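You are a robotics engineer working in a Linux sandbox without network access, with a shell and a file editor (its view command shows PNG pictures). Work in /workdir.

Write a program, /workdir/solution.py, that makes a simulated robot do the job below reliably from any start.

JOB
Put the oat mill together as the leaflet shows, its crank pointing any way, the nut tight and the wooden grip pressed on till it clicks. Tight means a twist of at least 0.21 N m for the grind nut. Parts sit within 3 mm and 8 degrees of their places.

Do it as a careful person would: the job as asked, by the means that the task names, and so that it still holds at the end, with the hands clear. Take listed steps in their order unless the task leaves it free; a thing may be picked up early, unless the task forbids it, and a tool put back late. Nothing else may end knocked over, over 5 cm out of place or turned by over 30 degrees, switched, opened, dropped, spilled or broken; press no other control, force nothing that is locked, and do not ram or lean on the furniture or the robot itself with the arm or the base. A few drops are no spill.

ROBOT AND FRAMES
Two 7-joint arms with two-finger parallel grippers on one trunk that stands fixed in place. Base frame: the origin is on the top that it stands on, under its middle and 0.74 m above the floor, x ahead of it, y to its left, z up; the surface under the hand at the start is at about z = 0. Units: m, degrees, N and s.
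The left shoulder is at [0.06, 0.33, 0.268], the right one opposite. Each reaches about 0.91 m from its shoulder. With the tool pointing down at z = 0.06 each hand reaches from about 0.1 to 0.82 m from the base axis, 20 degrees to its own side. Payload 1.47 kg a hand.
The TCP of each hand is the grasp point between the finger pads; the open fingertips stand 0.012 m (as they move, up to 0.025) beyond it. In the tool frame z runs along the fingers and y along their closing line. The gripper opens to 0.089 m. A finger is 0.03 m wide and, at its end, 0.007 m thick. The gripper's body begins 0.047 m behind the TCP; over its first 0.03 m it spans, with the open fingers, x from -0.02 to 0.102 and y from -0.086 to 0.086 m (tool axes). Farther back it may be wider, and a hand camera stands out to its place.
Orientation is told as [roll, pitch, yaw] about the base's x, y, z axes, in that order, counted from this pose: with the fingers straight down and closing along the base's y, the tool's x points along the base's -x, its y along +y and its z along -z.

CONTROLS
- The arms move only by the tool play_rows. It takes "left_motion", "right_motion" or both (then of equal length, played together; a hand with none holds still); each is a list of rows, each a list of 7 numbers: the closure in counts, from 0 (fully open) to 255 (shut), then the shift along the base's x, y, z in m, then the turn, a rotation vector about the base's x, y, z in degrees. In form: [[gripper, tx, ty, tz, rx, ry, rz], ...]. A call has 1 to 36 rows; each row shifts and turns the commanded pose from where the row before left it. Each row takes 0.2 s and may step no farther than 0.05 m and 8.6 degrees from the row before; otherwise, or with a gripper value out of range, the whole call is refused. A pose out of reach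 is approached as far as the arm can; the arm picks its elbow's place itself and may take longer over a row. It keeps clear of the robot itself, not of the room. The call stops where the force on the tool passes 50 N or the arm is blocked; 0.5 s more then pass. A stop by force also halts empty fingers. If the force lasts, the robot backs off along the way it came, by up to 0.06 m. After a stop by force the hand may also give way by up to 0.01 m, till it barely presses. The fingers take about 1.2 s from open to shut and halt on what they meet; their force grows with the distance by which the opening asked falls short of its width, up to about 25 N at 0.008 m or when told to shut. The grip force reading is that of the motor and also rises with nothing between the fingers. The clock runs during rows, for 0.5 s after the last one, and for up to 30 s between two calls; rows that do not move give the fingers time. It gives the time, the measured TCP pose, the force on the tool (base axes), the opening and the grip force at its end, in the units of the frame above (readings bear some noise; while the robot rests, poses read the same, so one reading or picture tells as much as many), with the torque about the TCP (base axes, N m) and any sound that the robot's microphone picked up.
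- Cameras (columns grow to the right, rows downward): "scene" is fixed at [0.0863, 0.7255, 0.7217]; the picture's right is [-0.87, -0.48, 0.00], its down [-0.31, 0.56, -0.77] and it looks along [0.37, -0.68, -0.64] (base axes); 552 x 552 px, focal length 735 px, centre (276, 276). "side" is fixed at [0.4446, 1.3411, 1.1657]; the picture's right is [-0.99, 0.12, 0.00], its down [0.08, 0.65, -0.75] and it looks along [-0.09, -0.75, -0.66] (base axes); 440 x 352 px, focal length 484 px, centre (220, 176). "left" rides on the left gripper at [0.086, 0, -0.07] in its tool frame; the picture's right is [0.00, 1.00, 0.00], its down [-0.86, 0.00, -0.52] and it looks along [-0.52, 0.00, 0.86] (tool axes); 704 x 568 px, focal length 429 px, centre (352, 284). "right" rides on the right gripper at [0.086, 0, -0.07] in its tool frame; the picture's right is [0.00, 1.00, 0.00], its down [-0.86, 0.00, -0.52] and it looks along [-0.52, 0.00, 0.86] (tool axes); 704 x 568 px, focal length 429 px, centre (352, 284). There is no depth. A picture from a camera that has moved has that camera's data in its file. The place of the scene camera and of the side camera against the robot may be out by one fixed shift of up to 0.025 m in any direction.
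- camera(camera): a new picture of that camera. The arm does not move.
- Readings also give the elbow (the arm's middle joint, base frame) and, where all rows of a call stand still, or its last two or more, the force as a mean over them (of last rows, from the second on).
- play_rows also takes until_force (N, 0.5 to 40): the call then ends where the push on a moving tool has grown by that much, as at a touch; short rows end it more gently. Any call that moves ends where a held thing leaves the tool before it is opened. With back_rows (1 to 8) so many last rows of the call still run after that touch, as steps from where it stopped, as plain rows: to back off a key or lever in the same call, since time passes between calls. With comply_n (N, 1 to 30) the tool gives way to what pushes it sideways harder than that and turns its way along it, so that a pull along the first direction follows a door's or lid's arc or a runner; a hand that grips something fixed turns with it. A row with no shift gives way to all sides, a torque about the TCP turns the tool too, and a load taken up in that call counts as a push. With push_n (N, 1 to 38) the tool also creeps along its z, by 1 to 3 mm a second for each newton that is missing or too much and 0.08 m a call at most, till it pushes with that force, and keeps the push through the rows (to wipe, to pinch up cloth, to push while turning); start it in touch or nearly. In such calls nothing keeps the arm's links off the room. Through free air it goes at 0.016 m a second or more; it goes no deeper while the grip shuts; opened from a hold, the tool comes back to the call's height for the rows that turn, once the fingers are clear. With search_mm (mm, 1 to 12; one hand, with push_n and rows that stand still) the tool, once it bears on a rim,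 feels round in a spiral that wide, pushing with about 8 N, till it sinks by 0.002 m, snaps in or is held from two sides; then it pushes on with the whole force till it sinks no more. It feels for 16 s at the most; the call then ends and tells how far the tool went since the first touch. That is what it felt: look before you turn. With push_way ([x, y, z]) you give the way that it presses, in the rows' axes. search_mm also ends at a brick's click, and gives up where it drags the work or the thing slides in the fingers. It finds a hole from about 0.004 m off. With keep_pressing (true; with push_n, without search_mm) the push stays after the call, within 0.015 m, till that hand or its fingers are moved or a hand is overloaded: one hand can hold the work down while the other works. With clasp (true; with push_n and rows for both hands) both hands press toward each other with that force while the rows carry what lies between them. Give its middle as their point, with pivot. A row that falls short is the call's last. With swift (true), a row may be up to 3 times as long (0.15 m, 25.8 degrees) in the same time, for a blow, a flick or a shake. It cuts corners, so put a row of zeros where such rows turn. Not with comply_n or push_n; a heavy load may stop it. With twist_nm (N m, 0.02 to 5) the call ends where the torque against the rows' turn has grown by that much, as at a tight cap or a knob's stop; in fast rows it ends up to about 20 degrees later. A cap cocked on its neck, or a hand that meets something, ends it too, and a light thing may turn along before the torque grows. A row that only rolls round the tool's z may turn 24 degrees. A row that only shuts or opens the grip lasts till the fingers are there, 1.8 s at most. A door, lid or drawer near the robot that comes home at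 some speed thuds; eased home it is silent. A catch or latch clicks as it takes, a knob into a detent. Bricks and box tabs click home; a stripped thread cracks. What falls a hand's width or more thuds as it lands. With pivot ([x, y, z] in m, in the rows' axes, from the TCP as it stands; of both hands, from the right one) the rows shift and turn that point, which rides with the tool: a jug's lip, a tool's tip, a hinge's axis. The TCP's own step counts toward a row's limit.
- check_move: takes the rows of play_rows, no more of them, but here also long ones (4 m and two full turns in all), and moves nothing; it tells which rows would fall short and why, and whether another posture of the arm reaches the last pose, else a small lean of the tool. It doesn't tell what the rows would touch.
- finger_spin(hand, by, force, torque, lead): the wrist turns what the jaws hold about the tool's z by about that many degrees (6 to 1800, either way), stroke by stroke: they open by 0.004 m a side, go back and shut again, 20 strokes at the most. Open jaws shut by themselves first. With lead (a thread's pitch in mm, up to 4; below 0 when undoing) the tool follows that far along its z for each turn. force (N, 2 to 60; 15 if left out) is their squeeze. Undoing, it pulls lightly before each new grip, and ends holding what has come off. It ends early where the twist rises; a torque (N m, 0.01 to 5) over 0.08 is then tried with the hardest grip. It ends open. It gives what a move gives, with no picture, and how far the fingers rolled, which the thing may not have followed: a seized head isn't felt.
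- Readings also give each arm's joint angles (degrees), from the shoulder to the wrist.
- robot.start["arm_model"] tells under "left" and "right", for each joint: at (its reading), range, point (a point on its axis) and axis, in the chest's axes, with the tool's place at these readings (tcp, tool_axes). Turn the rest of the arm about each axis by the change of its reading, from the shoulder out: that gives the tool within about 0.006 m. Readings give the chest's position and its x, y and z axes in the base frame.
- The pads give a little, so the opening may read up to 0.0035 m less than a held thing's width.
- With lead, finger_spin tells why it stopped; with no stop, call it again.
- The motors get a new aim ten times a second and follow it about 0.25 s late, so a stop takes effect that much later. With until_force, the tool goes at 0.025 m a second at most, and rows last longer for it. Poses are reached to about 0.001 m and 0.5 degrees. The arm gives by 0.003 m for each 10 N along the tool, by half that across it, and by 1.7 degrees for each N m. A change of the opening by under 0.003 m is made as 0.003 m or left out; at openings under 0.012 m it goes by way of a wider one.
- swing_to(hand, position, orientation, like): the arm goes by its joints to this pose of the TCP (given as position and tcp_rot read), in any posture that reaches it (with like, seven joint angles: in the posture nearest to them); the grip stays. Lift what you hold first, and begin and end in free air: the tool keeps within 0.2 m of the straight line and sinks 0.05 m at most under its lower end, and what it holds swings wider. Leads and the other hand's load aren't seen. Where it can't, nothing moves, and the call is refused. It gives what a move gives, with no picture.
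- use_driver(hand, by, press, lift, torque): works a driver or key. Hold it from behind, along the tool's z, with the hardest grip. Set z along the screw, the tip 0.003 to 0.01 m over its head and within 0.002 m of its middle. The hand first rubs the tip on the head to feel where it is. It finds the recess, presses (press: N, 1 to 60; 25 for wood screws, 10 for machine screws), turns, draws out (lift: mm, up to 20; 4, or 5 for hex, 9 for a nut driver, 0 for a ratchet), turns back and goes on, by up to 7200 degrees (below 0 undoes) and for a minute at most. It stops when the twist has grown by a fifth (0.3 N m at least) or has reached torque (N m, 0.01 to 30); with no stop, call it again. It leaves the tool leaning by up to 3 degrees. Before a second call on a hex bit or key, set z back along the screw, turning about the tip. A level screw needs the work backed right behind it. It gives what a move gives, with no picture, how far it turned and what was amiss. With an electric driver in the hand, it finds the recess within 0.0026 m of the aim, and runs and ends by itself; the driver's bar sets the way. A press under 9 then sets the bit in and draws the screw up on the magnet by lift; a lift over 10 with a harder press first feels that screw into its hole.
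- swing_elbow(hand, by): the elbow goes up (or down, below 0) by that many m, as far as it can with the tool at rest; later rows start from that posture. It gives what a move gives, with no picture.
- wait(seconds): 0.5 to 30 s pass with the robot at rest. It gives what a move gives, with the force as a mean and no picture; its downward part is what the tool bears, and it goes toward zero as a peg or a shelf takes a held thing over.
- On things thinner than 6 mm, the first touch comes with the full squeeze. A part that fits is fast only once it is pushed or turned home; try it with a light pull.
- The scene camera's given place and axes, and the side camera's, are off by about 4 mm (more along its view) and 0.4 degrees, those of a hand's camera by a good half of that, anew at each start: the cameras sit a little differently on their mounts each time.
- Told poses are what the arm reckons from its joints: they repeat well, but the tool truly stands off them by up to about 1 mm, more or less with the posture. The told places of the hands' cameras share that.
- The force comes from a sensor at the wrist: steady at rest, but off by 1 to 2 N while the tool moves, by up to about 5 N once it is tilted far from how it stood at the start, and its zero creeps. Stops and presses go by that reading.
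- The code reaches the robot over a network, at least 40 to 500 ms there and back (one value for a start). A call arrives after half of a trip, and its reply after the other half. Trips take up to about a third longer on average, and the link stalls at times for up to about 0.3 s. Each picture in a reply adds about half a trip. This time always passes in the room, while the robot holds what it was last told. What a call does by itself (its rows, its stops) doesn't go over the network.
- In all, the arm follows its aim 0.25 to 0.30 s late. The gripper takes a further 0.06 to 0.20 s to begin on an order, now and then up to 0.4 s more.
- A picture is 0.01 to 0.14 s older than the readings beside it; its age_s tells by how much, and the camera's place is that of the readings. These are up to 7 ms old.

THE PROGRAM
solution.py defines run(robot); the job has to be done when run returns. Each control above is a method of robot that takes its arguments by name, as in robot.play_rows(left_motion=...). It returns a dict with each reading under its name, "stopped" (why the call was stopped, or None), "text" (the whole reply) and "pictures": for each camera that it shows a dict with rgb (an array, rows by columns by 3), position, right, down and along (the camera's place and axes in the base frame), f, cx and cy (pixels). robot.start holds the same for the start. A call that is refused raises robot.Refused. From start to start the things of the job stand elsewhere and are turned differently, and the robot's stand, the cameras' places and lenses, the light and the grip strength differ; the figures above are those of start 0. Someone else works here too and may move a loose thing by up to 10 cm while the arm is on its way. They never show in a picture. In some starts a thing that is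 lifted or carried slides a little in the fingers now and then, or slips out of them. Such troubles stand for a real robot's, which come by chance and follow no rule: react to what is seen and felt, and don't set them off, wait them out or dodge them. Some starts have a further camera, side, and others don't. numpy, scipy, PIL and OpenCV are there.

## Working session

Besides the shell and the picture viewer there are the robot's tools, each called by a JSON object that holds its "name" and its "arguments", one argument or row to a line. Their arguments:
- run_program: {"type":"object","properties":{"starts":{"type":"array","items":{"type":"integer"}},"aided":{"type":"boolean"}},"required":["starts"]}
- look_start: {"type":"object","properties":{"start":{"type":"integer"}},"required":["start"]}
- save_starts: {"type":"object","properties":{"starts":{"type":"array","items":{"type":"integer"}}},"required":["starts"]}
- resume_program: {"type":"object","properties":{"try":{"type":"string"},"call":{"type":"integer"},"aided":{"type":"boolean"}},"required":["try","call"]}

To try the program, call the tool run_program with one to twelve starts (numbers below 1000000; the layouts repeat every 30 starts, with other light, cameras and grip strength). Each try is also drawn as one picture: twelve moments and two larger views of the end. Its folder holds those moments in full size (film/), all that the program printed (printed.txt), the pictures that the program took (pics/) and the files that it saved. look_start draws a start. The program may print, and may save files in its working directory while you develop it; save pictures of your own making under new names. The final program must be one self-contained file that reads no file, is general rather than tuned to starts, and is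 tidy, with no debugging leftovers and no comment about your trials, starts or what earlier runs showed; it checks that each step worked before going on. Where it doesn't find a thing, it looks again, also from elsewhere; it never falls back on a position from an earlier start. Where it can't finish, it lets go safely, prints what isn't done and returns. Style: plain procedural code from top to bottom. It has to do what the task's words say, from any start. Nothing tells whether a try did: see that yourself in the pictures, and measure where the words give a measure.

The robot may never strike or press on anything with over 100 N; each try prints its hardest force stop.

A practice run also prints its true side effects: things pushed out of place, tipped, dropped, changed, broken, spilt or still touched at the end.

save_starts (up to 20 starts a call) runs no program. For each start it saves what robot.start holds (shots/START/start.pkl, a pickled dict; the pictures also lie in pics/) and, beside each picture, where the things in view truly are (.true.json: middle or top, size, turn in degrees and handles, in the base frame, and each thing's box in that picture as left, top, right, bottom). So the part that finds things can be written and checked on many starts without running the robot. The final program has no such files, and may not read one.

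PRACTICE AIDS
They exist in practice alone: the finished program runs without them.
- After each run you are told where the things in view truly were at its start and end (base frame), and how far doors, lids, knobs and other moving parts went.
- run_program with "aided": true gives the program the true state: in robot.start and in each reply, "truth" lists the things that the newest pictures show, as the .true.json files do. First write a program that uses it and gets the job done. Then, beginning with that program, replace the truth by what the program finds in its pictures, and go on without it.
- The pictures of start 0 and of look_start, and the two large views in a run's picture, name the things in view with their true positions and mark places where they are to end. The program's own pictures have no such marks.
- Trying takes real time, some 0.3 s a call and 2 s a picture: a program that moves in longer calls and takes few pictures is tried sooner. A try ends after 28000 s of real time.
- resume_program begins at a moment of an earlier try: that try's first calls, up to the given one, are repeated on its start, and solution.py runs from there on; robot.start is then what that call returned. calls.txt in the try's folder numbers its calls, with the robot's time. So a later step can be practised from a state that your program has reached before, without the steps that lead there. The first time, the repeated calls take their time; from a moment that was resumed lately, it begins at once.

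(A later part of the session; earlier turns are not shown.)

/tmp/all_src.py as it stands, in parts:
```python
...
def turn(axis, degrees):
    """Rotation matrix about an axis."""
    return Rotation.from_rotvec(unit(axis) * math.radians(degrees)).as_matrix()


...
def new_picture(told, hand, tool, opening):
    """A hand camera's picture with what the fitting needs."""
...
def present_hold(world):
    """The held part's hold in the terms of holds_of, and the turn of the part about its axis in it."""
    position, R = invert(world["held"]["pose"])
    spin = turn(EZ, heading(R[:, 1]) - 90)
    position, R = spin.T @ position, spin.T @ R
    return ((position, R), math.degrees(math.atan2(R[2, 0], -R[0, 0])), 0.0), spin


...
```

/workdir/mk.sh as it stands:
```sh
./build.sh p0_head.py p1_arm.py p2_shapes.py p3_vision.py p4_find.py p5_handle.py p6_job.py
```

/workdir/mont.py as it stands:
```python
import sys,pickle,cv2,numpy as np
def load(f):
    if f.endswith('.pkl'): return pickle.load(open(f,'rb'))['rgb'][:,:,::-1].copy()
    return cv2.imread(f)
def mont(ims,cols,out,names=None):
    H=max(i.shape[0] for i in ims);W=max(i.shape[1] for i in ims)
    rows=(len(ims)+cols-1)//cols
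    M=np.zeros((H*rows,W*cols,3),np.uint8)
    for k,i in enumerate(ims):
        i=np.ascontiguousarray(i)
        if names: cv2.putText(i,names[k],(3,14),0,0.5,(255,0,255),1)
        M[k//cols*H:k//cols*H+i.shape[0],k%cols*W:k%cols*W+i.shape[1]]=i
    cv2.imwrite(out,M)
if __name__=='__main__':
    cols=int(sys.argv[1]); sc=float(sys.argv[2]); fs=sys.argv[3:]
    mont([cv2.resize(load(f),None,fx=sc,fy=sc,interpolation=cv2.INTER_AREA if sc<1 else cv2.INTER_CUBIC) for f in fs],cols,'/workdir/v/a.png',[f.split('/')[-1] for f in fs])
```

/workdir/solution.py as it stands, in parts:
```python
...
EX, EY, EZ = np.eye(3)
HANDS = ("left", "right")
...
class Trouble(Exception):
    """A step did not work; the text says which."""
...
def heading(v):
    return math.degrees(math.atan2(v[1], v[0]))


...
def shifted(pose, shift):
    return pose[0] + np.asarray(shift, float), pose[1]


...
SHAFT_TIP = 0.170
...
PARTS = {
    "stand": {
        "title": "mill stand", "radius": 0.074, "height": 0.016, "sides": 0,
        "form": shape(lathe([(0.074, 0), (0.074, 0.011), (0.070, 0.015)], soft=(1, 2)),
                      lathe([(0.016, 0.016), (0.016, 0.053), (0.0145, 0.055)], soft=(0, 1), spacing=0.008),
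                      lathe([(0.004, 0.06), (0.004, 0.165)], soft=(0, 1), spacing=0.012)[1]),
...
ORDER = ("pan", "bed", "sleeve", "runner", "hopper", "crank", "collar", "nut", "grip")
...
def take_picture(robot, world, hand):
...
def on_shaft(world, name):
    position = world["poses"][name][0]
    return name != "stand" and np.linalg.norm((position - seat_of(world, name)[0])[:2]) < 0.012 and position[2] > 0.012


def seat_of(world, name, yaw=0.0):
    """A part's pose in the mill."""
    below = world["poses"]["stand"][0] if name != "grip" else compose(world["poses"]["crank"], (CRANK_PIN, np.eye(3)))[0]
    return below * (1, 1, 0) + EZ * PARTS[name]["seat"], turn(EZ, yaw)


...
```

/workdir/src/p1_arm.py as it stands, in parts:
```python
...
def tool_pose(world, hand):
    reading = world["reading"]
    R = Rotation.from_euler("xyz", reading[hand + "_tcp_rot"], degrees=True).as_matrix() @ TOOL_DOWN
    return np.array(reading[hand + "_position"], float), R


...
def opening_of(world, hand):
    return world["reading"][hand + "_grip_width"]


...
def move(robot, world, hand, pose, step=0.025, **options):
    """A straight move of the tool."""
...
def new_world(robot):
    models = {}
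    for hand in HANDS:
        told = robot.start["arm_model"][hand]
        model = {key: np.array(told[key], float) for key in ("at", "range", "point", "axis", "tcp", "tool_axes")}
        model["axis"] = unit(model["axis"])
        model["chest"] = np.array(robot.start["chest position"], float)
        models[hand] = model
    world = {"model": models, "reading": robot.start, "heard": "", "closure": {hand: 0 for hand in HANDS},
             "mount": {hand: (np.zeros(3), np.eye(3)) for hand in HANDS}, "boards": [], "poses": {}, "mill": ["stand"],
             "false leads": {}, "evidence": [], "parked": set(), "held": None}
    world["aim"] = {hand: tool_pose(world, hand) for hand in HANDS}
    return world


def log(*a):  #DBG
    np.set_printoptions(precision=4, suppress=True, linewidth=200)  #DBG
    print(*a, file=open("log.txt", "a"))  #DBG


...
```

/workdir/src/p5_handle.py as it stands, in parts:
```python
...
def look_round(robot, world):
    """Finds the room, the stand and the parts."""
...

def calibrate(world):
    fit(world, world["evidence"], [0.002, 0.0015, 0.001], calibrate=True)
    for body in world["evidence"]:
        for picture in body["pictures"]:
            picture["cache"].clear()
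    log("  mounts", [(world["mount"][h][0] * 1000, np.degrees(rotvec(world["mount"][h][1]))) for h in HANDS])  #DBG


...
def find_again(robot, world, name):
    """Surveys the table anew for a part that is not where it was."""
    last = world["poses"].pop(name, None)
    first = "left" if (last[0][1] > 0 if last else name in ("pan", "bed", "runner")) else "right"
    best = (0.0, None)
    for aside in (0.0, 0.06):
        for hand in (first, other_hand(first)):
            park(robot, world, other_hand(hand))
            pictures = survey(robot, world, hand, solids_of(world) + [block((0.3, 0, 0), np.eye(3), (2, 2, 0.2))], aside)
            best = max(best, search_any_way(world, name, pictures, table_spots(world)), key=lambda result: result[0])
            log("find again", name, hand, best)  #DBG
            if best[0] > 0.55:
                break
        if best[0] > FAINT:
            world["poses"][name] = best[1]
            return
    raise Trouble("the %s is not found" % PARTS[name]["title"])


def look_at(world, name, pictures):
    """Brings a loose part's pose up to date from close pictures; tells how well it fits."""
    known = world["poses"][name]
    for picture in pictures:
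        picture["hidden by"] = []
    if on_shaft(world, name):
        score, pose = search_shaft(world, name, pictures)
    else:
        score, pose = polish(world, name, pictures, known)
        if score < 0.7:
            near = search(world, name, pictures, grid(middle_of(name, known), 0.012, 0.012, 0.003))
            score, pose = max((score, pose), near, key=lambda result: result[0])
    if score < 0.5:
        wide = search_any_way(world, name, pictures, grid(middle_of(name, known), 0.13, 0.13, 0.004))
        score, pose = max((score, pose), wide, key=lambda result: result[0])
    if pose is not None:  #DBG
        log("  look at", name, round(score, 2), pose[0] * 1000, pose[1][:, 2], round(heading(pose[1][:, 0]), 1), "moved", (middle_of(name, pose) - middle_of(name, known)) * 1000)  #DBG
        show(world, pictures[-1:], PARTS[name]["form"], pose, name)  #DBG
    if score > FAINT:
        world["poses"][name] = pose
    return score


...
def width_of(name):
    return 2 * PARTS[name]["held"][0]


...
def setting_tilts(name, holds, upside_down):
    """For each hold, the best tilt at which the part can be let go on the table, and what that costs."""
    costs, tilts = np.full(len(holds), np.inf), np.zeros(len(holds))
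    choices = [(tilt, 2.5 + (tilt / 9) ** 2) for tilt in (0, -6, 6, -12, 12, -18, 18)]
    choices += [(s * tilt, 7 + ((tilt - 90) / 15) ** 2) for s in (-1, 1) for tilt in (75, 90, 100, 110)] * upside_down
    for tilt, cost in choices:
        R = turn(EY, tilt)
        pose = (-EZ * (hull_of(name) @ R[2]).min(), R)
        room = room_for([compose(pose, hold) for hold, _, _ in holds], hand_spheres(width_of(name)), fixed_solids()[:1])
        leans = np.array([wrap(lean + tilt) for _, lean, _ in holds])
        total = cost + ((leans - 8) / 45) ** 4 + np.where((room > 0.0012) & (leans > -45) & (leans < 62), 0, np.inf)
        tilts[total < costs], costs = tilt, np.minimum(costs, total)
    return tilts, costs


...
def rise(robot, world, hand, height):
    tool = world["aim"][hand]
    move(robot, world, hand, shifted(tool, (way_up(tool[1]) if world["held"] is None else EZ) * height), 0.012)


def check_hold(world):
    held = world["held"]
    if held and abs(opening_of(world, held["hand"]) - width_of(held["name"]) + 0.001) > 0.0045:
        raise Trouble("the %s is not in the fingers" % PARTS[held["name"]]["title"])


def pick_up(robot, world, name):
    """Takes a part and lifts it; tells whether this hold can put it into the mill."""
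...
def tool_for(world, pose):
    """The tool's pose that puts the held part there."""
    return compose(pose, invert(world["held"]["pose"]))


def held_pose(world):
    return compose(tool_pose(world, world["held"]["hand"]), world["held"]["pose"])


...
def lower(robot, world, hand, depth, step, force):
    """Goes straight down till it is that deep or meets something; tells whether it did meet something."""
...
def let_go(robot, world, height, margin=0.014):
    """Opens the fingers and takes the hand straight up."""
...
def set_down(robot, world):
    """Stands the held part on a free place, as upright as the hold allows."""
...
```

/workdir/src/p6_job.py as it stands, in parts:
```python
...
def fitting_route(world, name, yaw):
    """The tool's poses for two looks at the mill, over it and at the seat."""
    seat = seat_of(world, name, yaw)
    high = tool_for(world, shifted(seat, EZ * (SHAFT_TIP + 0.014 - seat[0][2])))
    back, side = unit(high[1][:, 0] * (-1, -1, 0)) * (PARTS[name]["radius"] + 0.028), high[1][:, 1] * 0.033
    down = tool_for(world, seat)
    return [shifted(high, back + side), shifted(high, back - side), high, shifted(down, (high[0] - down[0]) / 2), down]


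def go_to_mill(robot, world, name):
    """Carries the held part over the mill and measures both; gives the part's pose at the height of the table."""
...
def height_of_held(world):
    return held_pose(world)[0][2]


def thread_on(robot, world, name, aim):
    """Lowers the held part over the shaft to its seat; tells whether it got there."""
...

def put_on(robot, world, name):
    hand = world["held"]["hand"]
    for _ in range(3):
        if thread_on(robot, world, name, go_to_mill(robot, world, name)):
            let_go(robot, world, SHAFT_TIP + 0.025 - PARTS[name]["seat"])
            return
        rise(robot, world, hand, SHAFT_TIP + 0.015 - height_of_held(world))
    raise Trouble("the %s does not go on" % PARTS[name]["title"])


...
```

```bash
cd /workdir && cat runs/011_start7/log.txt | tail -40; ls runs/011_start7; cat runs/011_start7/calls.txt | tail -12
```

```text
  picture 3 left t 7.9
  posture right 0.35 0.0 [ -5. -36.  12. 133.  25.  85. -98.] path 3
  picture 4 right t 12.2
  posture right 0.19 0.0 [-13. -48.  13. 144.  15.  66. -16.] path 1
  picture 5 right t 15.1
  posture right 0.21 0.0 [-20. -50.  22. 140.  -1.  83.  75.] path 1
  picture 6 right t 18.1
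flat board 0.6328015116315594 [0.393 0.271 0.   ]
flat board 0.7547588179860402 [ 0.386 -0.275  0.   ]
flat leaflet 0.8278343652075421 [ 0.5432 -0.0313  0.    ]
survey stand [(np.float64(0.86), array([0.438, 0.   , 0.008])), (np.float64(0.35), array([0.439, 0.01 , 0.008])), (np.float64(0.3), array([ 0.438, -0.012,  0.008]))] [0.4376 0.0002 0.0003] [ 0. -0.  1.]
survey pan [(np.float64(0.8), array([0.434, 0.24 , 0.023])), (np.float64(0.78), array([0.434, 0.24 , 0.023])), (np.float64(0.55), array([0.43 , 0.245, 0.03 ]))] [0.4338 0.2405 0.01  ] [-0.     -0.0001  1.    ]
survey hopper [(np.float64(0.92), array([ 0.298, -0.356,  0.026])), (np.float64(0.71), array([ 0.298, -0.361,  0.032])), (np.float64(0.64), array([ 0.293, -0.354,  0.033]))] [ 0.2976 -0.3559  0.01  ] [-0. -0.  1.]
survey runner [(np.float64(0.87), array([0.318, 0.305, 0.021])), (np.float64(0.57), array([0.318, 0.307, 0.033])), (np.float64(0.57), array([0.317, 0.307, 0.03 ]))] [0.3183 0.3051 0.0101] [0. 0. 1.]
survey bed [(np.float64(0.81), array([0.241, 0.278, 0.009])), (np.float64(0.52), array([0.24 , 0.279, 0.021])), (np.float64(0.51), array([0.241, 0.278, 0.022]))] [0.2414 0.2781 0.0001] [0. 0. 1.]
survey crank [(np.float64(0.78), array([ 0.447, -0.188,  0.028])), (np.float64(0.78), array([ 0.447, -0.188,  0.028])), (np.float64(0.35), array([ 0.447, -0.198,  0.018]))] [ 0.447  -0.1883  0.02  ] [-0. -0.  1.]
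survey sleeve [(np.float64(0.89), array([ 0.467, -0.337,  0.044])), (np.float64(0.35), array([ 0.463, -0.326,  0.043])), (np.float64(0.33), array([ 0.474, -0.349,  0.043]))] [ 0.4667 -0.3373  0.01  ] [-0.  0.  1.]
survey nut [(np.float64(0.82), array([ 0.238, -0.24 ,  0.008])), (np.float64(0.79), array([ 0.241, -0.241,  0.008])), (np.float64(0.76), array([ 0.241, -0.238,  0.008]))] [ 0.2342 -0.2396  0.0013] [ 0.4562 -0.0693  0.8872]
survey collar [(np.float64(0.94), array([ 0.298, -0.217,  0.015])), (np.float64(0.86), array([ 0.297, -0.218,  0.017])), (np.float64(0.86), array([ 0.298, -0.217,  0.018]))] [ 0.2981 -0.2175  0.01  ] [0. 0. 1.]
survey grip [(np.float64(0.57), array([ 0.4  , -0.273,  0.024])), (np.float64(0.49), array([ 0.399, -0.274,  0.023])), (np.float64(0.48), array([ 0.399, -0.274,  0.026]))] [ 0.4012 -0.2576  0.0233] [-0.1047 -0.9942  0.0248]
  mounts [(array([-2.0145, -1.3781,  1.9185]), array([-0.0045, -0.1321, -0.2658])), (array([ 0.6782,  1.0305, -2.5672]), array([-0.2245,  0.0121,  0.2299]))]
===== pan t 18.1
  posture left 3.26 3.03 [ 33.  -8. -19. 143.  -4.  44. 106.] path 1
 grasp pan left (270, 0) direct False 3.03 of 440
  picture 7 left t 37.6
  look at pan 0.88 [433.6345 239.1677  10.172 ] [ 0. -0.  1.] -0.0 moved [-0.1592 -1.3055  0.1515]
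    move miss [-0.   0.2 -0.6  0.1 -0.  -0.2] None
  picture 8 left t 42.1
  look at pan 0.9 [433.4773 239.2273  10.4663] [ 0.     -0.0001  1.    ] -0.0 moved [-0.1566  0.0587  0.2943]
  mounts [(array([-1.6962, -1.7294,  2.1748]), array([-0.0528, -0.1745, -0.3107])), (array([ 0.6321,  0.9112, -2.5229]), array([-0.2354,  0.0174,  0.2338]))]
    move miss [ 0.1  0.2 -0.4  0.1 -0.  -0.2] None
    move miss [ 0.4  0.5 -0.8  0.1 -0.  -0.2] None
    move miss [ 0.3  0.6 -0.3  0.1 -0.  -0.2] None
  picture 9 left t 49.0
  at grasp None 0.9 [-0.1  0.3  0.3]
    fingers 0 255 0.0388
  closed 0.0388 [-0.1  0.3  0.3] hold [-0.6142 -0.     29.5905] was y -0.19727476799091814
    move miss [-0.   0.1 -0.4  0.1 -0.  -0.2] None
    move miss [  0.8   0.2 -21.8  -0.   -0.1  -0.2] stopped in row 5 (left hand): the held thing left the tool; the commanded pose is now the 
  lifted 0.0 [0.1 0.3 0.2]
calls.txt
film
film.png
log.txt
o007_pan.jpg
o008_pan.jpg
o009_pan_at.jpg
pics
printed.txt
raw.txt
s001.pkl
s002.pkl
s003.pkl
s004.pkl
s005.pkl
s006.pkl
s007.pkl
s008.pkl
s009.pkl
solution.py
14 18.2 s camera
15 37.6 s swing_to
16 37.7 s camera
17 42.1 s play_rows
18 42.3 s camera
19 46.1 s play_rows
20 48.1 s play_rows
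21 49.0 s play_rows
22 49.1 s camera
23 50.7 s play_rows
24 52.4 s play_rows
25 53.8 s play_rows
```

```bash
cd /workdir && tail -62 runs/011_start7/raw.txt | cut -c1-400; python3 mont.py 3 1 runs/011_start7/o00*.jpg
```

```text
left_force: [-0.1, 0.3, 0.3]
left_mean force: [-0.12, 0.41, 0.28]
left_torque: [-0.02, -0.09, 0.0]
left_grip_width: 0.0388
left_grip_force: 27.7
left_joint angles: [32.7, 6.0, -18.6, 146.7, 4.0, 27.7, 100.4]
left_elbow: [0.1371, 0.301, 0.5539]
right_position: [0.3197, -0.3406, 0.3268]
right_tcp_rot: [0.0, 18.1, 99.9]
right_force: [0.0, -0.2, 0.2]
right_mean force: [0.04, -0.21, 0.13]
right_torque: [0.03, 0.01, 0.0]
right_grip_width: 0.0888
right_grip_force: 0.1
right_joint angles: [-20.0, -50.0, 22.0, 140.0, -0.8, 83.1, 75.4]
right_elbow: [-0.1149, -0.245, 0.4939]
left joints allow a turn about the tool's z of: [280.0, -80.0]
chest position: [-0.0003, 0.0, 0.2681]
chest axes: [[1.0, 0.0, 0.0], [0.0, 1.0, 0.0], [0.0, 0.0, 1.0]]
----- [255, 0.0, 0.0, 0.004000000000000001, -2.0640819682905785e-15, 3.186814019221156e-17, 2.6140099669353106e-16] 5 {} 
t: 52.4
left_position: [0.4337, 0.2394, 0.0598]
left_tcp_rot: [0.0, 0.1, -90.2]
left_force: [-0.1, 0.6, -2.0]
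left_torque: [-0.09, -0.01, -0.01]
left_grip_width: 0.0388
left_grip_force: 28.1
left_joint angles: [32.8, 2.4, -19.0, 146.3, 1.4, 31.4, 102.4]
left_elbow: [0.121, 0.3108, 0.5591]
right_position: [0.3198, -0.3406, 0.3268]
right_tcp_rot: [0.0, 18.1, 99.9]
right_force: [-0.1, -0.2, 0.1]
right_torque: [0.02, -0.01, 0.0]
right_grip_width: 0.0888
right_grip_force: 0.1
right_joint angles: [-20.0, -50.0, 22.0, 140.0, -0.8, 83.1, 75.4]
right_elbow: [-0.1149, -0.245, 0.4939]
left joints allow a turn about the tool's z of: [270.0, -70.0]
chest position: [-0.0003, 0.0, 0.2681]
chest axes: [[1.0, 0.0, 0.0], [0.0, 1.0, 0.0], [0.0, 0.0, 1.0]]
----- [255, 0.0, 0.0, 0.010833333333333334, -1.7878681485669367e-15, -3.62324071690074e-18, 2.414401936832843e-16] 6 {} 
t: 53.8
left_position: [0.4345, 0.2395, 0.1034]
left_tcp_rot: [0.1, 0.0, -90.2]
left_force: [0.1, 0.3, 0.2]
left_torque: [-0.03, 0.02, 0.0]
left_grip_width: 0.0
left_grip_force: 6.1
left_joint angles: [32.3, -4.6, -18.8, 144.6, -2.4, 39.7, 105.2]
left_elbow: [0.0911, 0.3299, 0.5638]
right_position: [0.3198, -0.3406, 0.3268]
right_tcp_rot: [0.0, 18.1, 99.9]
right_force: [0.1, -0.2, 0.3]
right_torque: [0.04, 0.01, 0.0]
right_grip_width: 0.0888
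right_grip_force: 0.1
right_joint angles: [-20.0, -49.9, 22.0, 140.0, -0.8, 83.1, 75.4]
right_elbow: [-0.1149, -0.245, 0.4939]
left joints allow a turn about the tool's z of: [280.0, -70.0]
chest position: [-0.0003, 0.0, 0.2681]
chest axes: [[1.0, 0.0, 0.0], [0.0, 1.0, 0.0], [0.0, 0.0, 1.0]]
stopped in row 5 (left hand): the held thing left the tool; the commanded pose is now the measured one
```

View /workdir/runs/011_start7/film.png

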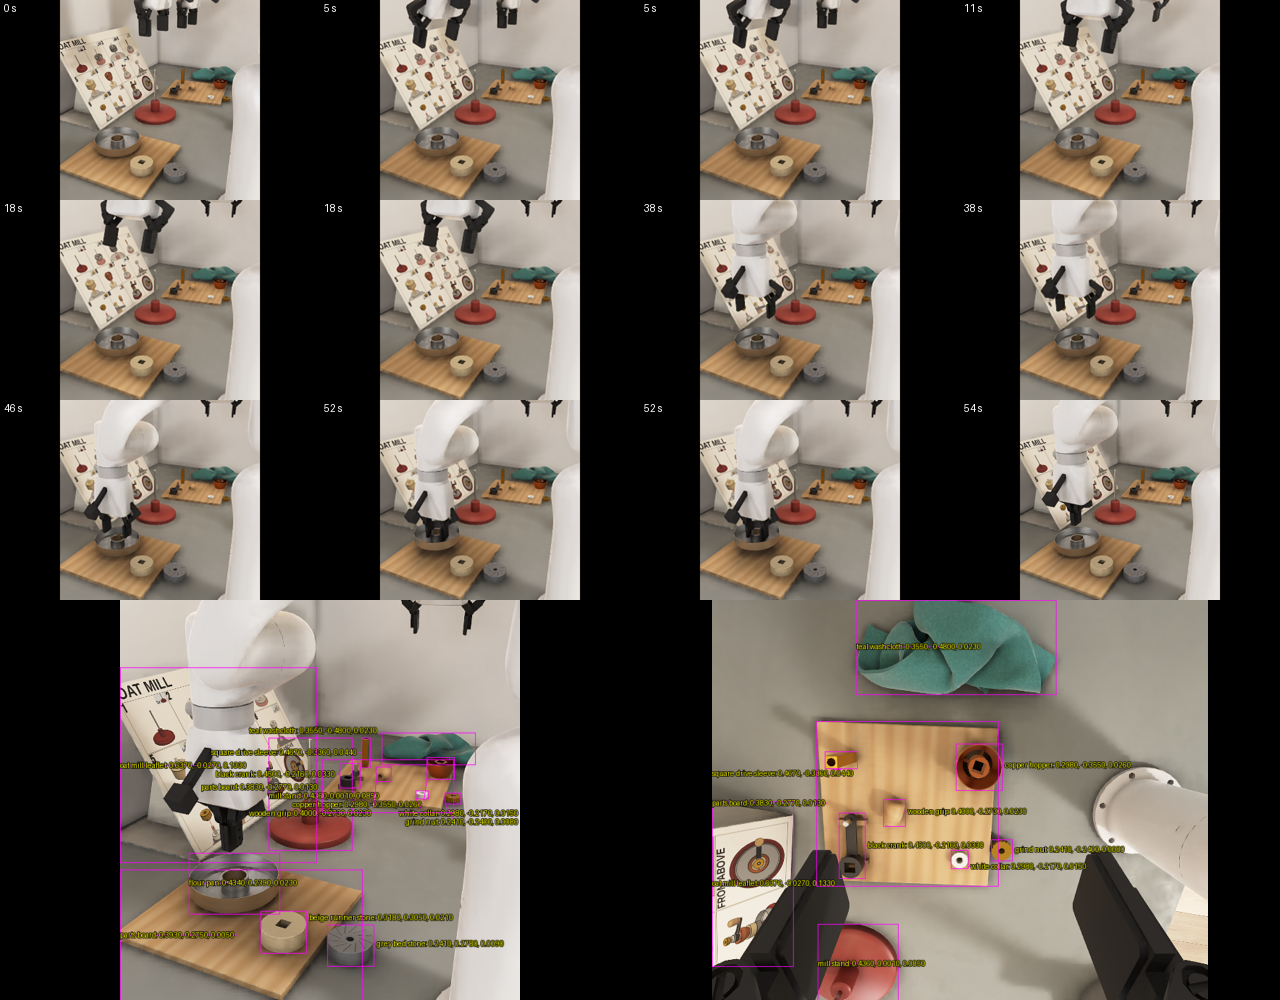

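```bash
cd /workdir && cat build.sh && python3 - <<'E'
import re
s=open('src/p6_job.py').read()
i=s.index('def put_on(')
s=s[:i]+'''def screw_on(robot, world, aim):
    """Starts the nut on its thread and turns it tight; tells whether it is."""
    hand = world["held"]["hand"]
    move(robot, world, hand, tool_for(world, shifted(aim, EZ * (SHAFT_TIP + 0.012))), 0.02)
    move(robot, world, hand, tool_for(world, shifted(aim, EZ * (SHAFT_TIP + 0.003))))
    lower(robot, world, hand, 0.016, 0.001, 3)
    dump(world, "nut_down")  #DBG
    raise SystemExit


def press_on(robot, world, aim):
    raise SystemExit


def put_on(robot, world, name):
    hand = world["held"]["hand"]
    for _ in range(3):
        aim = go_to_mill(robot, world, name)
        if name == "nut":
            done = screw_on(robot, world, aim)
        elif name == "grip":
            done = press_on(robot, world, aim)
        else:
            done = thread_on(robot, world, name, aim)
        if done:
            let_go(robot, world, SHAFT_TIP + 0.025 - PARTS[name]["seat"])
            look_at(world, name, [take_picture(robot, world, hand)])
            return
        rise(robot, world, hand, SHAFT_TIP + 0.015 - height_of_held(world))
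    raise Trouble("the %s does not go on" % PARTS[name]["title"])


def is_seated(world, name):
    position, R = world["poses"][name]
    return on_shaft(world, name) and abs(position[2] - PARTS[name]["seat"]) < 0.0025 and R[2, 2] > 0.995


def free_hands(robot, world):
    """After a mishap: puts down what is still held, and takes the hands up."""
    held = world["held"]
    if held and is_holding(world):
        try:
            rise(robot, world, held["hand"], max(SHAFT_TIP + 0.015 - height_of_held(world), 0))
            set_down(robot, world)
        except Trouble as trouble:
            print("Mishap:", trouble)
    held = world["held"]
    if held and not is_holding(world):
        world["last seen"][held["name"]] = held_pose(world)[0]
        del world["poses"][held["name"]]
        world["held"] = None
    for hand in HANDS:
        if world["held"] is None and tool_pose(world, hand)[0][2] < 0.22:
            rise(robot, world, hand, 0.07)


def fit_part(robot, world, name):
    """Gets one part into its place, beginning anew after a mishap."""
    for _ in range(6):
        try:
            if name not in world["poses"]:
                find_again(robot, world, name)
            for _ in range(5):
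                if world["held"] or is_seated(world, name) or pick_up(robot, world, name):
                    break
                set_down(robot, world)
            if world["held"]:
                put_on(robot, world, name)
            if is_seated(world, name):
                world["mill"].append(name)
                world["poses"][name] = seat_of(world, name, heading(world["poses"][name][1][:, 0]))
                return
        except Trouble as trouble:
            print("Mishap:", trouble)
            log("MISHAP", trouble)  #DBG
            free_hands(robot, world)
    raise Trouble("the %s is not in its place" % PARTS[name]["title"])


def dump(world, tag):  #DBG
    log("DUMP", tag, "t", world["reading"]["t"])  #DBG
    pickle.dump(dict(world, evidence=[], reading={k: v for k, v in world["reading"].items() if k != "pictures"}), open("world_%s.pkl" % tag, "wb"))  #DBG


def run(robot):
    if RESUME:  #DBG
        world = dict(pickle.loads(RESUME), resumed=True)  #DBG
        if "experiment" in globals(): return experiment(robot, world)  #DBG
    else:  #DBG
        world = new_world(robot)
        look_round(robot, world)
    for name in ORDER:
        if name in world["mill"]: continue  #DBG
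        log("=====", name, "t", world["reading"]["t"])  #DBG
        dump(world, name)  #DBG
        fit_part(robot, world, name)


RESUME = None  #DBG
'''
open('src/p6_job.py','w').write(s)

s=open('src/p5_handle.py').read()
s=s.replace('''def check_hold(world):
    held = world["held"]
    if held and abs(opening_of(world, held["hand"]) - width_of(held["name"]) + 0.001) > 0.0045:
        raise Trouble("the %s is not in the fingers" % PARTS[held["name"]]["title"])
''','''def is_holding(world):
    held = world["held"]
    return abs(opening_of(world, held["hand"]) - width_of(held["name"]) + 0.001) < 0.0045


def check_hold(world):
    if world["held"] and not is_holding(world):
        raise Trouble("the %s is not in the fingers" % PARTS[world["held"]["name"]]["title"])
''')
s=s.replace('''    last = world["poses"].pop(name, None)
    first = "left" if (last[0][1] > 0 if last else name in ("pan", "bed", "runner")) else "right"
''','''    if name in world["poses"]:
        world["last seen"][name] = world["poses"].pop(name)[0]
    last = world["last seen"].get(name, EY if name in ("pan", "bed", "runner") else -EY)
    first = "left" if last[1] > 0 else "right"
''')
s=s.replace('choices = [(tilt, 2.5 + (tilt / 9) ** 2)','choices = [(tilt, 5.5 + (tilt / 9) ** 2)').replace('[(s * tilt, 7 + (','[(s * tilt, 10 + (')
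s=s.replace('''def calibrate(world):
''','''def calibrate(world):
    if "resumed" in world: return  #DBG
''')
s=s.replace("        if score < 0.7:\n            near","        if score < 0.7 or name == \"grip\":\n            near")
open('src/p5_handle.py','w').write(s)
s=open('src/p1_arm.py').read()
s=s.replace('"false leads": {},','"false leads": {}, "last seen": {},')
open('src/p1_arm.py','w').write(s)
E
cat > res.sh <<'E'
#!/bin/bash
# res.sh RUN TAG [experiment file] : builds solution.py to resume from world_TAG.pkl; prints the call number
./mk.sh
[ -n "$3" ] && cat src/$3 >> solution.py
python3 - "$1" "$2" <<'P'
import sys,glob,base64,zlib,pickle
d=glob.glob('/workdir/runs/%03d_*'%int(sys.argv[1]))[0]
b=open(d+'/world_%s.pkl'%sys.argv[2],'rb').read()
open('/workdir/solution.py','a').write('import base64,zlib\nRESUME=zlib.decompress(base64.b64decode(%r))\n'%base64.b64encode(zlib.compress(b)))
t=pickle.loads(b)['reading']['t']
L=[l.split() for l in open(d+'/calls.txt') if l.strip() and l.split()[0].isdigit()]
print(d,'t',t,[' '.join(l) for l in L if abs(float(l[1])-t)<0.7])
P
E
chmod +x res.sh; ./mk.sh
```

```text
#!/bin/bash
cd /workdir/src; cat "$@" > ../solution.py; python3 -m py_compile ../solution.py
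```

{"name": "run_program", "arguments": {
  "starts": [7]
}}

```text
start 7: the program crashed; ended at 329 s after 194 calls; force stops 0; side effects: none; picture: runs/012_start7/film.png
truly, at the start (base frame, m): mill stand middle [0.436, 0.001, 0.085], turned -4.0 degrees; flour pan middle [0.433, 0.24, 0.023], turned -170.0 degrees; grey bed stone middle [0.241, 0.278, 0.009], turned 1.0 degrees; square drive sleeve middle [0.467, -0.336, 0.044], turned -82.0 degrees; beige runner stone middle [0.318, 0.305, 0.021], turned -90.0 degrees; copper hopper middle [0.298, -0.355, 0.026], turned -10.0 degrees; black crank middle [0.45, -0.216, 0.033], turned -82.0 degrees; white collar middle [0.298, -0.217, 0.015], turned -25.0 degrees; grind nut middle [0.241, -0.24, 0.008], turned 77.0 degrees; wooden grip middle [0.4, -0.273, 0.023], turned 85.0 degrees; parts board middle [0.383, -0.277, 0.013], turned -82.0 degrees; parts board middle [0.393, 0.275, 0.005], turned -90.0 degrees; oat mill leaflet middle [0.637, -0.027, 0.133], turned -90.0 degrees
truly, at the end (base frame, m): mill stand middle [0.436, 0.001, 0.085], turned -4.0 degrees; flour pan middle [0.21, 0.02, 0.013], turned 159.0 degrees; grey bed stone middle [0.241, 0.278, 0.009], turned 1.0 degrees; square drive sleeve middle [0.467, -0.336, 0.044], turned -82.0 degrees; beige runner stone middle [0.318, 0.305, 0.021], turned -90.0 degrees; copper hopper middle [0.298, -0.355, 0.026], turned -10.0 degrees; black crank middle [0.45, -0.216, 0.033], turned -82.0 degrees; white collar middle [0.298, -0.217, 0.015], turned -25.0 degrees; grind nut middle [0.241, -0.24, 0.008], turned 77.0 degrees; wooden grip middle [0.4, -0.273, 0.023], turned 85.0 degrees; parts board middle [0.383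, -0.277, 0.013], turned -82.0 degrees; teal washcloth middle [0.355, -0.48, 0.023], its own corners [[0.35, -0.489, 0.003], [0.463, -0.502, 0.005], [0.404, -0.533, 0.036], [0.226, -0.507, 0.003]], 26% lying open; parts board middle [0.393, 0.275, 0.005], turned -90.0 degrees; oat mill leaflet middle [0.637, -0.027, 0.133], turned -90.0 degrees
Mishap: the mill is not where it was
Mishap: the mill is not where it was
Mishap: the mill is not where it was
Mishap: the flour pan is not in the fingers
Mishap: the mill is not where it was
Mishap: the mill is not where it was
Mishap: the mill is not where it was
Traceback (most recent call last):
  File "solution.py", line 1807, in run
    fit_part(robot, world, name)
    ~~~~~~~~^^^^^^^^^^^^^^^^^^^^
  File "solution.py", line 1788, in fit_part
    raise Trouble("the %s is not in its place" % PARTS[name]["title"])
<run_path>.Trouble: the flour pan is not in its place
```

```bash
cd /workdir && grep -v "^survey\|^flat" runs/012_start7/log.txt | sed -n 12,80p | cut -c1-220
```

```text
  picture 6 right t 19.5
  mounts [(array([-2.0534, -1.4384,  2.0636]), array([-0.0157, -0.1434, -0.22  ])), (array([ 0.3618,  0.8096, -2.6404]), array([-0.233 ,  0.0323,  0.1968]))]
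===== pan t 19.5
DUMP pan t 19.5
  posture left 3.64 3.3 [ 36.   9.  -8. 125. -22.  69. -36.] path 1
 grasp pan left (105, -30) direct True 3.3 of 439
  picture 7 left t 42.2
  look at pan 0.96 [433.2657 240.5398  10.2785] [0.0001 0.0001 1.    ] -0.0 moved [-0.6349 -0.0173  0.2614]
    move miss [ 0.1  0.7 -0.   0.  -0.   0.3] None
  picture 8 left t 46.7
  look at pan 0.98 [433.2833 240.5155  10.4532] [0.0001 0.0003 1.    ] -0.1 moved [ 0.0181 -0.0222  0.1747]
  mounts [(array([-1.8579, -1.6673,  2.1133]), array([-0.0485, -0.1702, -0.2687])), (array([ 0.4337,  0.705 , -2.6864]), array([-0.2444,  0.0261,  0.2294]))]
    move miss [ 0.1  0.3 -0.8  0.  -0.  -0.2] None
    move miss [-0.  -0.  -0.5 -0.1 -0.  -0.1] None
    move miss [-0.3 -0.  -0.7 -0.1 -0.  -0.1] None
  picture 9 left t 53.7
  at grasp None 0.91 [0.2 0.2 0.5]
    fingers 0 255 0.0392
  closed 0.0392 [0.  0.  0.6] hold [ 1.3869  0.     35.8432] was y -0.418930069871537
    move miss [-0.2  0.2 -0.2 -0.2 -0.1 -0.1] None
    move miss [-0.4 -0.5 -0.8 -0.1 -0.  -0.1] None
  lifted 0.0392 [ 0.1  0.4 -2.1]
  fitting room 0.0053 lean -29.9
  posture left 0.09 0.0 [ 46.  10.   2. 107. -20.  86. -37.] path 3
  picture 10 left t 63.2
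    move miss [-0.6  0.3 -0.3 -0.   0.   0. ] None
  picture 11 left t 65.7
  in hand 1 0.83 [0.027  0.0646 0.0728] [-0.0116  0.3436 -0.5151]
  in hand 5 0.82 [0.0359 0.0619 0.0673] [-0.0213  0.352  -0.544 ]
  mill 0.21 [109.0453  94.1816   0.    ] 0.33021297699157076
MISHAP the mill is not where it was
    move miss [ 0.1  0.   0.1 -0.   0.   0. ] None
  picture 12 left t 67.0
  in hand 1 0.91 [-0.4139  0.0462 -0.0456] [ 0.0491  0.0407 -0.0157]
  in hand 5 0.91 [-0.4136  0.0447 -0.0591] [ 0.0518  0.0347 -0.0155]
 set down pan lean -30 tilt 0.0 57
  posture left 0.2 0.02 [ 68.  13.   3. 123. -10.  74. -13.] path 3
    move miss [ 0.3 -0.1  0.6 -0.1 -0.   0.2] None
    lower 0.02 None [-0.4  0.1 -1.8] [210.2315  19.9341   5.2261]
    lower 0.009 stopped in row 7 (left hand): the force on the tool changed by as much as was asked; the commanded pose now lies on the row's line, as far along as the tool got [-0.1  0.3 -1.9] [210.3689  19.9339   1.226
    fingers 0.057999999999999996 88 0.058
    move miss [ 0.3  0.1 -0.4 -0.2 -0.1  0.1] None
  picture 13 left t 81.0
  look at pan 0.99 [210.9878  19.109    0.0051] [-0.0002  0.0001  1.    ] -14.3 moved [ 0.6057 -0.8215  0.0051]
    move miss [ 0.5  0.5  0.5 -0.2 -0.1  0.1] None
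  posture left 3.33 3.3 [ 66.  11.   5. 122. -10.  76. -13.] path 1
 grasp pan left (105, -30) direct True 3.3 of 414
    fingers 0.0887 0 0.0888
  picture 14 left t 89.0
  look at pan 0.92 [211.1036  18.8856   0.141 ] [-0.0002  0.0002  1.    ] -14.3 moved [ 0.1159 -0.2232  0.1359]
    move miss [ 0.1  0.3 -0.3  0.2  0.2 -0.1] None
  picture 15 left t 94.2
  look at pan 0.94 [210.8707  19.0642   0.2478] [-0.0002  0.0003  1.    ] -14.4 moved [-0.2335  0.181   0.1068]
  mounts [(array([-2.1054, -1.9361,  2.0103]), array([-0.0854, -0.1379, -0.2302])), (array([ 0.3947,  0.6465, -2.6263]), array([-0.2517,  0.0304,  0.2094]))]
    move miss [ 0.1 -0.1  0.2  0.1  0.2 -0. ] None
    move miss [ 0.1 -0.2 -0.   0.1  0.2 -0. ] None
    move miss [ 0.2  0.3 -0.4  0.1  0.2 -0. ] None
  picture 16 left t 102.0
  at grasp None 0.91 [0.  0.3 0.4]
    fingers 0 255 0.0392
  closed 0.0392 [-0.1  0.3  0.4] hold [ 1.466   0.     35.9477] was y 0.1048964446424272
    move miss [ 0.3 -0.2 -0.3  0.   0.2 -0. ] None
    move miss [ 0.1  0.  -0.   0.   0.2 -0. ] None
  lifted 0.0392 [-0.1  0.5 -1.7]
  fitting room 0.0056 lean -30.1
  posture left 0.12 0.0 [ 45.  13.   2. 102. -14.  92. -25.] path 1
  picture 17 left t 109.5
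    move miss [-0.6  0.5  0.3  0.2 -0.  -0.2] None
  picture 18 left t 112.0
```

```bash
cd /workdir && cat >> off.py <<'E'
def LS(run,n):
    d=glob.glob('/workdir/runs/%03d_*'%run)[0] if isinstance(run,int) else run
    p=pickle.load(open(d+'/s%03d.pkl'%n,'rb')); p['rgb']=cv2.imdecode(p['rgb'],1)
    q=new_picture(p,p['hand'],p['tool'],p['opening']); q['raw']=p['rgb']; q['id']=n
    return q,p['world']
E
cat > pic.py <<'E'
# pic.py RUN n n n : montage of saved pictures
import sys,glob,pickle,cv2,numpy as np
d=glob.glob('/workdir/runs/%03d_*'%int(sys.argv[1]))[0]
ims=[]
for n in sys.argv[2:]:
    im=cv2.imdecode(pickle.load(open(d+'/s%03d.pkl'%int(n),'rb'))['rgb'],1)[:,:,::-1].copy()
    cv2.putText(im,n,(5,20),0,0.7,(0,0,255),2); ims.append(im)
c=2 if len(ims)<5 else 3
while len(ims)%c and len(ims)>1: ims.append(ims[0]*0)
im=np.vstack([np.hstack(ims[i:i+c]) for i in range(0,len(ims),c)])
if c==3: im=cv2.resize(im,None,fx=.67,fy=.67,interpolation=cv2.INTER_AREA)
cv2.imwrite('/workdir/v/a.png',im)
E
python3 pic.py 12 10 11
```

```text
(no output)
```

View /workdir/v/a.png

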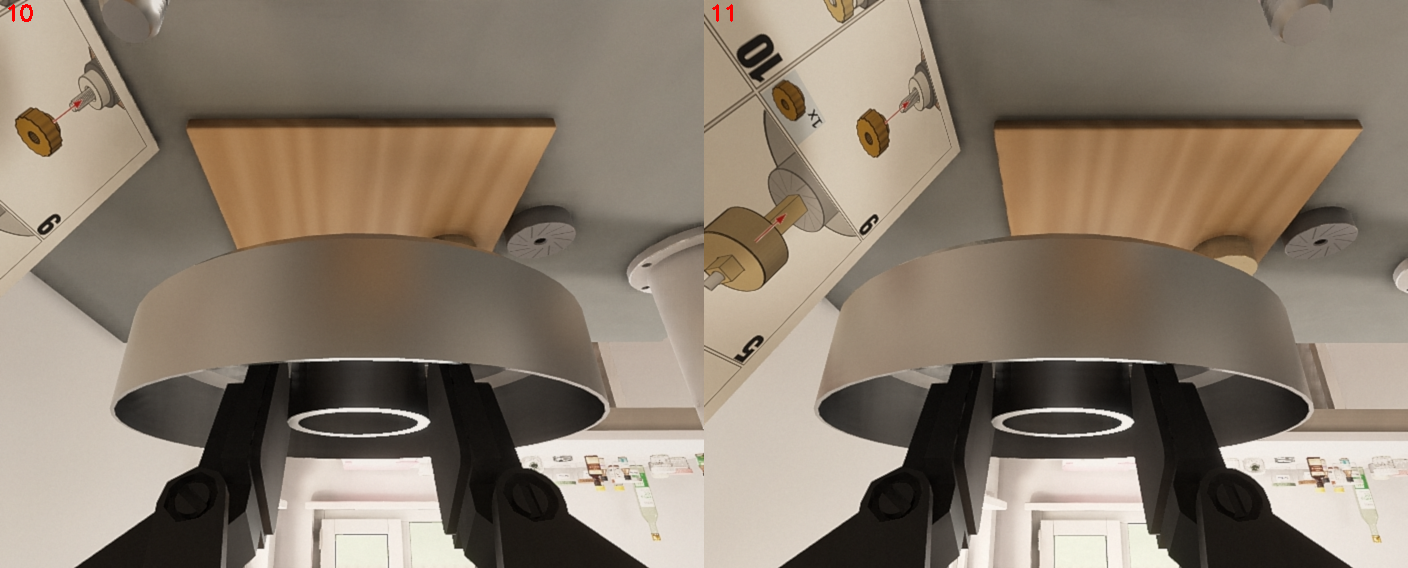

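```bash
cd /workdir && python3 - <<'E'
s=open('src/p6_job.py').read()
s=s.replace('''    down = tool_for(world, seat)
    return [shifted(high, back + side), shifted(high, back - side), high,''','''    down, lean = tool_for(world, seat), present_hold(world)[0][1]
    looking = high[0], turn(high[1][:, 1], (12 - lean) * (lean < -7)) @ high[1]
    return [shifted(looking, back + side), shifted(looking, back - side), high,''')
open('src/p6_job.py','w').write(s)
E
./mk.sh
```

```text
(no output)
```

{"name": "run_program", "arguments": {
  "starts": [7]
}}

```text
start 7: the program crashed; ended at 337 s after 173 calls; force stops 0; side effects: none; picture: runs/013_start7/film.png
truly, at the start (base frame, m): mill stand middle [0.436, 0.001, 0.085], turned -4.0 degrees; flour pan middle [0.433, 0.24, 0.023], turned -170.0 degrees; grey bed stone middle [0.241, 0.278, 0.009], turned 1.0 degrees; square drive sleeve middle [0.467, -0.336, 0.044], turned -82.0 degrees; beige runner stone middle [0.318, 0.305, 0.021], turned -90.0 degrees; copper hopper middle [0.298, -0.355, 0.026], turned -10.0 degrees; black crank middle [0.45, -0.216, 0.033], turned -82.0 degrees; white collar middle [0.298, -0.217, 0.015], turned -25.0 degrees; grind nut middle [0.241, -0.24, 0.008], turned 77.0 degrees; wooden grip middle [0.4, -0.273, 0.023], turned 85.0 degrees; parts board middle [0.383, -0.277, 0.013], turned -82.0 degrees; parts board middle [0.393, 0.275, 0.005], turned -90.0 degrees; oat mill leaflet middle [0.637, -0.027, 0.133], turned -90.0 degrees
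truly, at the end (base frame, m): mill stand middle [0.438, 0.012, 0.085], turned 4.0 degrees; flour pan middle [0.438, 0.013, 0.031], turned -66.0 degrees; grey bed stone middle [0.241, 0.278, 0.009], turned 1.0 degrees; square drive sleeve middle [0.467, -0.336, 0.044], turned -82.0 degrees; beige runner stone middle [0.318, 0.305, 0.021], turned -90.0 degrees; copper hopper middle [0.298, -0.355, 0.026], turned -10.0 degrees; black crank middle [0.45, -0.216, 0.033], turned -82.0 degrees; white collar middle [0.298, -0.217, 0.015], turned -25.0 degrees; grind nut middle [0.241, -0.24, 0.008], turned 77.0 degrees; wooden grip middle [0.4, -0.273, 0.023], turned 85.0 degrees; parts board middle [0.383, -0.277, 0.013], turned -82.0 degrees; teal washcloth middle [0.355, -0.48, 0.023], its own corners [[0.35, -0.489, 0.003], [0.463, -0.502, 0.005], [0.404, -0.533, 0.036], [0.226, -0.507, 0.003]], 26% lying open; parts board middle [0.393, 0.275, 0.005], turned -90.0 degrees
Mishap: the flour pan does not go on
Mishap: the flour pan is not in the fingers
Mishap: the flour pan is not in the fingers
Mishap: the flour pan is not in the fingers
Mishap: the flour pan is out of reach
Mishap: the flour pan is out of reach
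Traceback (most recent call last):
  File "solution.py", line 1808, in run
    fit_part(robot, world, name)
    ~~~~~~~~^^^^^^^^^^^^^^^^^^^^
  File "solution.py", line 1789, in fit_part
    raise Trouble("the %s is not in its place" % PARTS[name]["title"])
<run_path>.Trouble: the flour pan is not in its place
```

```bash
cd /workdir && grep -v "^survey\|^flat" runs/013_start7/log.txt | sed -n 30,125p | cut -c1-260 | sed 's/the force on the tool changed by as much as was asked; the commanded pose now lies on the row.s line, as far along as the tool got/TOUCH/'
```

```text
  closed 0.0392 [-0.1  0.5  0.2] hold [ 1.4171  0.     35.6467] was y -0.07533735102033257
    move miss [ 0.  -0.1 -1.1 -0.1 -0.   0. ] None
    move miss [-0.4 -0.3 -0.4 -0.1 -0.1 -0. ] None
  lifted 0.0392 [ 0.1  0.7 -1.8]
  fitting room 0.0051 lean -29.9
  posture left 0.19 0.0 [ 34.  -7.  -5. 128.  13.  57. -83.] path 1
  picture 10 left t 62.0
    move miss [ 0.4 -0.2 -0.1 -0.1 -0.1  0.1] None
  picture 11 left t 63.7
  in hand 1 0.87 [-0.6395 -0.1795  0.4629] [0.0073 0.3094 0.0638]
  in hand 5 0.87 [-0.662  -0.1775  0.4854] [0.0034 0.3026 0.0589]
  mill 0.85 [ 0.2018  0.3626 -0.    ] 0.1811459447341888
  aim stand 0.73 [437.5384   0.6997   0.1444] [-0.0768 -0.08   -0.1219] 0.0 0.0
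    move miss [ 0.3 -0.5  0.1 -0.1 -0.2  0. ] None
    move miss [ 0.1 -0.2 -0.4 -0.1 -0.1  0.1] None
    lower 0.1136 None [ 0.1  0.4 -1.8] [437.4244   0.5166  61.3014]
    move miss [-0.1 -0.  -0.1 -0.1 -0.1  0.1] None
    lower 0.011 None [-0.1  0.2 -1.9] [437.7103   0.9633  47.2709]
    lower 0.0273 None [-0.4  1.4 -2. ] [437.8635   0.933   20.0009]
    lower 0.006 stopped in row 5 (left hand): TOUCH [ 0.4  0.2 -2.1] [437.5494   1.0797  18.5704]
    lower 0.0046 stopped in row 3 (left hand): TOUCH [ 0.   0.4 -2. ] [437.6494   1.2797  18.5704]
    lower 0.0046 stopped in row 2 (left hand): TOUCH [ 0.   0.5 -1.9] [437.7494   1.0797  18.5704]
    move miss [ 0.3 -0.2  0.4  0.1  0.   0.1] None
  fitting room 0.0053 lean -30.2
  posture left 0.27 0.0 [ 50.   8.   5. 110. -14.  62.  92.] path 3
  picture 12 left t 94.2
    move miss [-0.2 -0.5  0.9 -0.  -0.   0.1] None
  picture 13 left t 96.0
  in hand 1 0.9 [ 0.1041  0.0338 -0.1302] [ 0.0158  0.0779 -0.0214]
  in hand 5 0.9 [ 0.1107  0.0301 -0.1377] [ 0.0096  0.0863 -0.0108]
  mill 0.87 [-1.0755  0.073  -0.    ] 0.07029515806818044
  aim stand 0.79 [436.5397   0.7115  -0.0049] [ 0.0767 -0.0612 -0.2711] 0.0 0.0
    move miss [ 0.1 -0.2  1.4 -0.2  0.   0.2] None
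    move miss [-1.3  0.4 -0.4  0.1  0.   0. ] None
    lower 0.1136 None [ 0.5  0.2 -1.6] [436.1808   0.8041  61.9907]
    move miss [-0.3  0.   0.1 -0.   0.   0.1] None
    lower 0.011 None [ 0.1  0.3 -1.8] [435.7808   1.0041  47.4907]
    lower 0.0275 None [-0.1  0.3 -2.1] [436.1808   1.0041  20.4907]
    lower 0.0065 stopped in row 5 (left hand): TOUCH [-0.1  0.4 -1.7] [436.0808   1.1041  18.7907]
    lower 0.0048 stopped in row 3 (left hand): TOUCH [-0.2  0.5 -1.5] [436.1808   0.9041  18.7907]
    lower 0.0048 stopped in row 4 (left hand): TOUCH [ 0.   0.4 -1.7] [436.2808   0.9041  18.7907]
    move miss [-0.4  0.7  0.4 -0.   0.   0.1] None
  fitting room 0.0053 lean -30.3
  posture left 0.27 0.0 [ 49.   8.   6. 110. -15.  62.  92.] path 3
  picture 14 left t 126.4
    move miss [-0.1  0.3  0.1  0.   0.1  0.1] None
  picture 15 left t 128.3
  in hand 1 0.88 [-0.1396  0.0165 -0.0984] [ 0.0464  0.0771 -0.0692]
  in hand 5 0.88 [-0.1278  0.0273 -0.1086] [ 0.048   0.0722 -0.0743]
  mill 0.84 [-0.0587 -0.1307 -0.    ] 0.09399928121204519
  aim stand 0.78 [436.4667   0.5228  -0.0232] [-0.0143 -0.0581 -0.2894] 0.0 0.0
    move miss [ 0.3 -0.1  0.4 -0.2 -0.1 -0. ] None
    move miss [-0.5  0.4  0.5 -0.2 -0.1  0.1] None
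    lower 0.1145 None [ 0.3  0.5 -1.6] [436.976    0.2708  62.1459]
    move miss [-0.2 -0.3  1.8 -0.2 -0.1 -0. ] None
    lower 0.011 None [ 0.2  0.5 -1.7] [436.2285   0.4436  48.5764]
    lower 0.0286 None [ 0.2  0.4 -1.9] [436.1285   0.1436  19.5764]
    lower 0.0056 stopped in row 5 (left hand): TOUCH [ 0.1  0.2 -1.9] [436.7127   0.4808  18.7461]
    lower 0.0047 stopped in row 3 (left hand): TOUCH [ 0.   0.2 -1.8] [436.5127   0.2808  18.8461]
    lower 0.0048 stopped in row 3 (left hand): TOUCH [ 0.   0.3 -1.7] [436.5127   0.1808  18.8461]
    move miss [-0.4  0.1  0.1  0.1 -0.   0. ] None
MISHAP the flour pan does not go on
    move miss [-0.2  0.1  0.3  0.1 -0.1  0. ] None
  picture 16 left t 153.3
  in hand 1 0.88 [-0.1446  0.1839  0.1441] [-0.019   0.0121  0.0137]
  in hand 5 0.88 [-0.1496  0.1821  0.1494] [-0.0187  0.0073  0.0125]
 set down pan lean -30 tilt 0.0 46
  posture left 0.19 0.02 [ 44.   5.   5. 135.  25.  64.  33.] path 3
    move miss [-0.   0.2  0.4  0.1  0.   0.1] None
    lower 0.02 None [ 0.4  0.4 -1.9] [209.9856  20.0144   5.1255]
    lower 0.009 stopped in row 6 (left hand): TOUCH [-0.2  0.4 -1.4] [209.8855  20.1453   0.6255]
    fingers 0.057999999999999996 88 0.058
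    move miss [-0.4  0.2  0.5  0.1 -0.1  0.1] None
  picture 17 left t 167.1
  look at pan 0.98 [210.8454  20.2219   0.0452] [0.0001 0.0002 1.    ] 75.0 moved [0.9572 0.0911 0.0452]
    move miss [ 0.2  0.2  1.   0.1 -0.1  0.1] None
  posture left 3.33 3.3 [ 42.   3.   7. 134.  24.  66.  34.] path 1
 grasp pan left (105, -30) direct True 3.3 of 414
    fingers 0.0887 0 0.0888
  picture 18 left t 176.0
  look at pan 0.93 [211.1903  20.0645   0.1392] [0.     0.0002 1.    ] 75.0 moved [ 0.3441 -0.1574  0.0941]
    move miss [-0.1  0.4  0.5 -0.1 -0.1 -0.1] None
  picture 19 left t 181.7
  look at pan 0.93 [211.1799  20.4232   0.5401] [-0.0002  0.0002  1.    ] 75.0 moved [-0.0136  0.3584  0.4009]
  mounts [(array([-2.3587, -2.0947,  1.9852]), array([-0.0979, -0.0857, -0.1741])), (array([ 0.2834,  0.5522, -2.2902]), array([-0.2602,  0.0622,  0.1587]))]
    move miss [-0.1 -0.   0.6 -0.1 -0.1 -0.1] None
    move miss [-0.   0.2  0.4 -0.1 -0.1 -0.1] None
    move miss [ 0.2  0.4  0.4 -0.1 -0.1 -0.1] None
  picture 20 left t 190.1
  at grasp None 0.91 [0.1 0.2 0. ]
    fingers 0 255 0.0392
  closed 0.0392 [0.  0.9 0.9] hold [ 1.4939  0.     36.7937] was y 0.26509959031642893
    move miss [ 0.4  0.5  0.3 -0.1 -0.2 -0.1] None
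    move miss [ -0.3   0.8 -13.5  -0.1  -0.2  -0.1] stopped in row 5 (left hand): the held thing left the tool; the commanded pose is now the 
  lifted 0.002 [ 0.1  0.4 -0.1]
MISHAP the flour pan is not in the fingers
```

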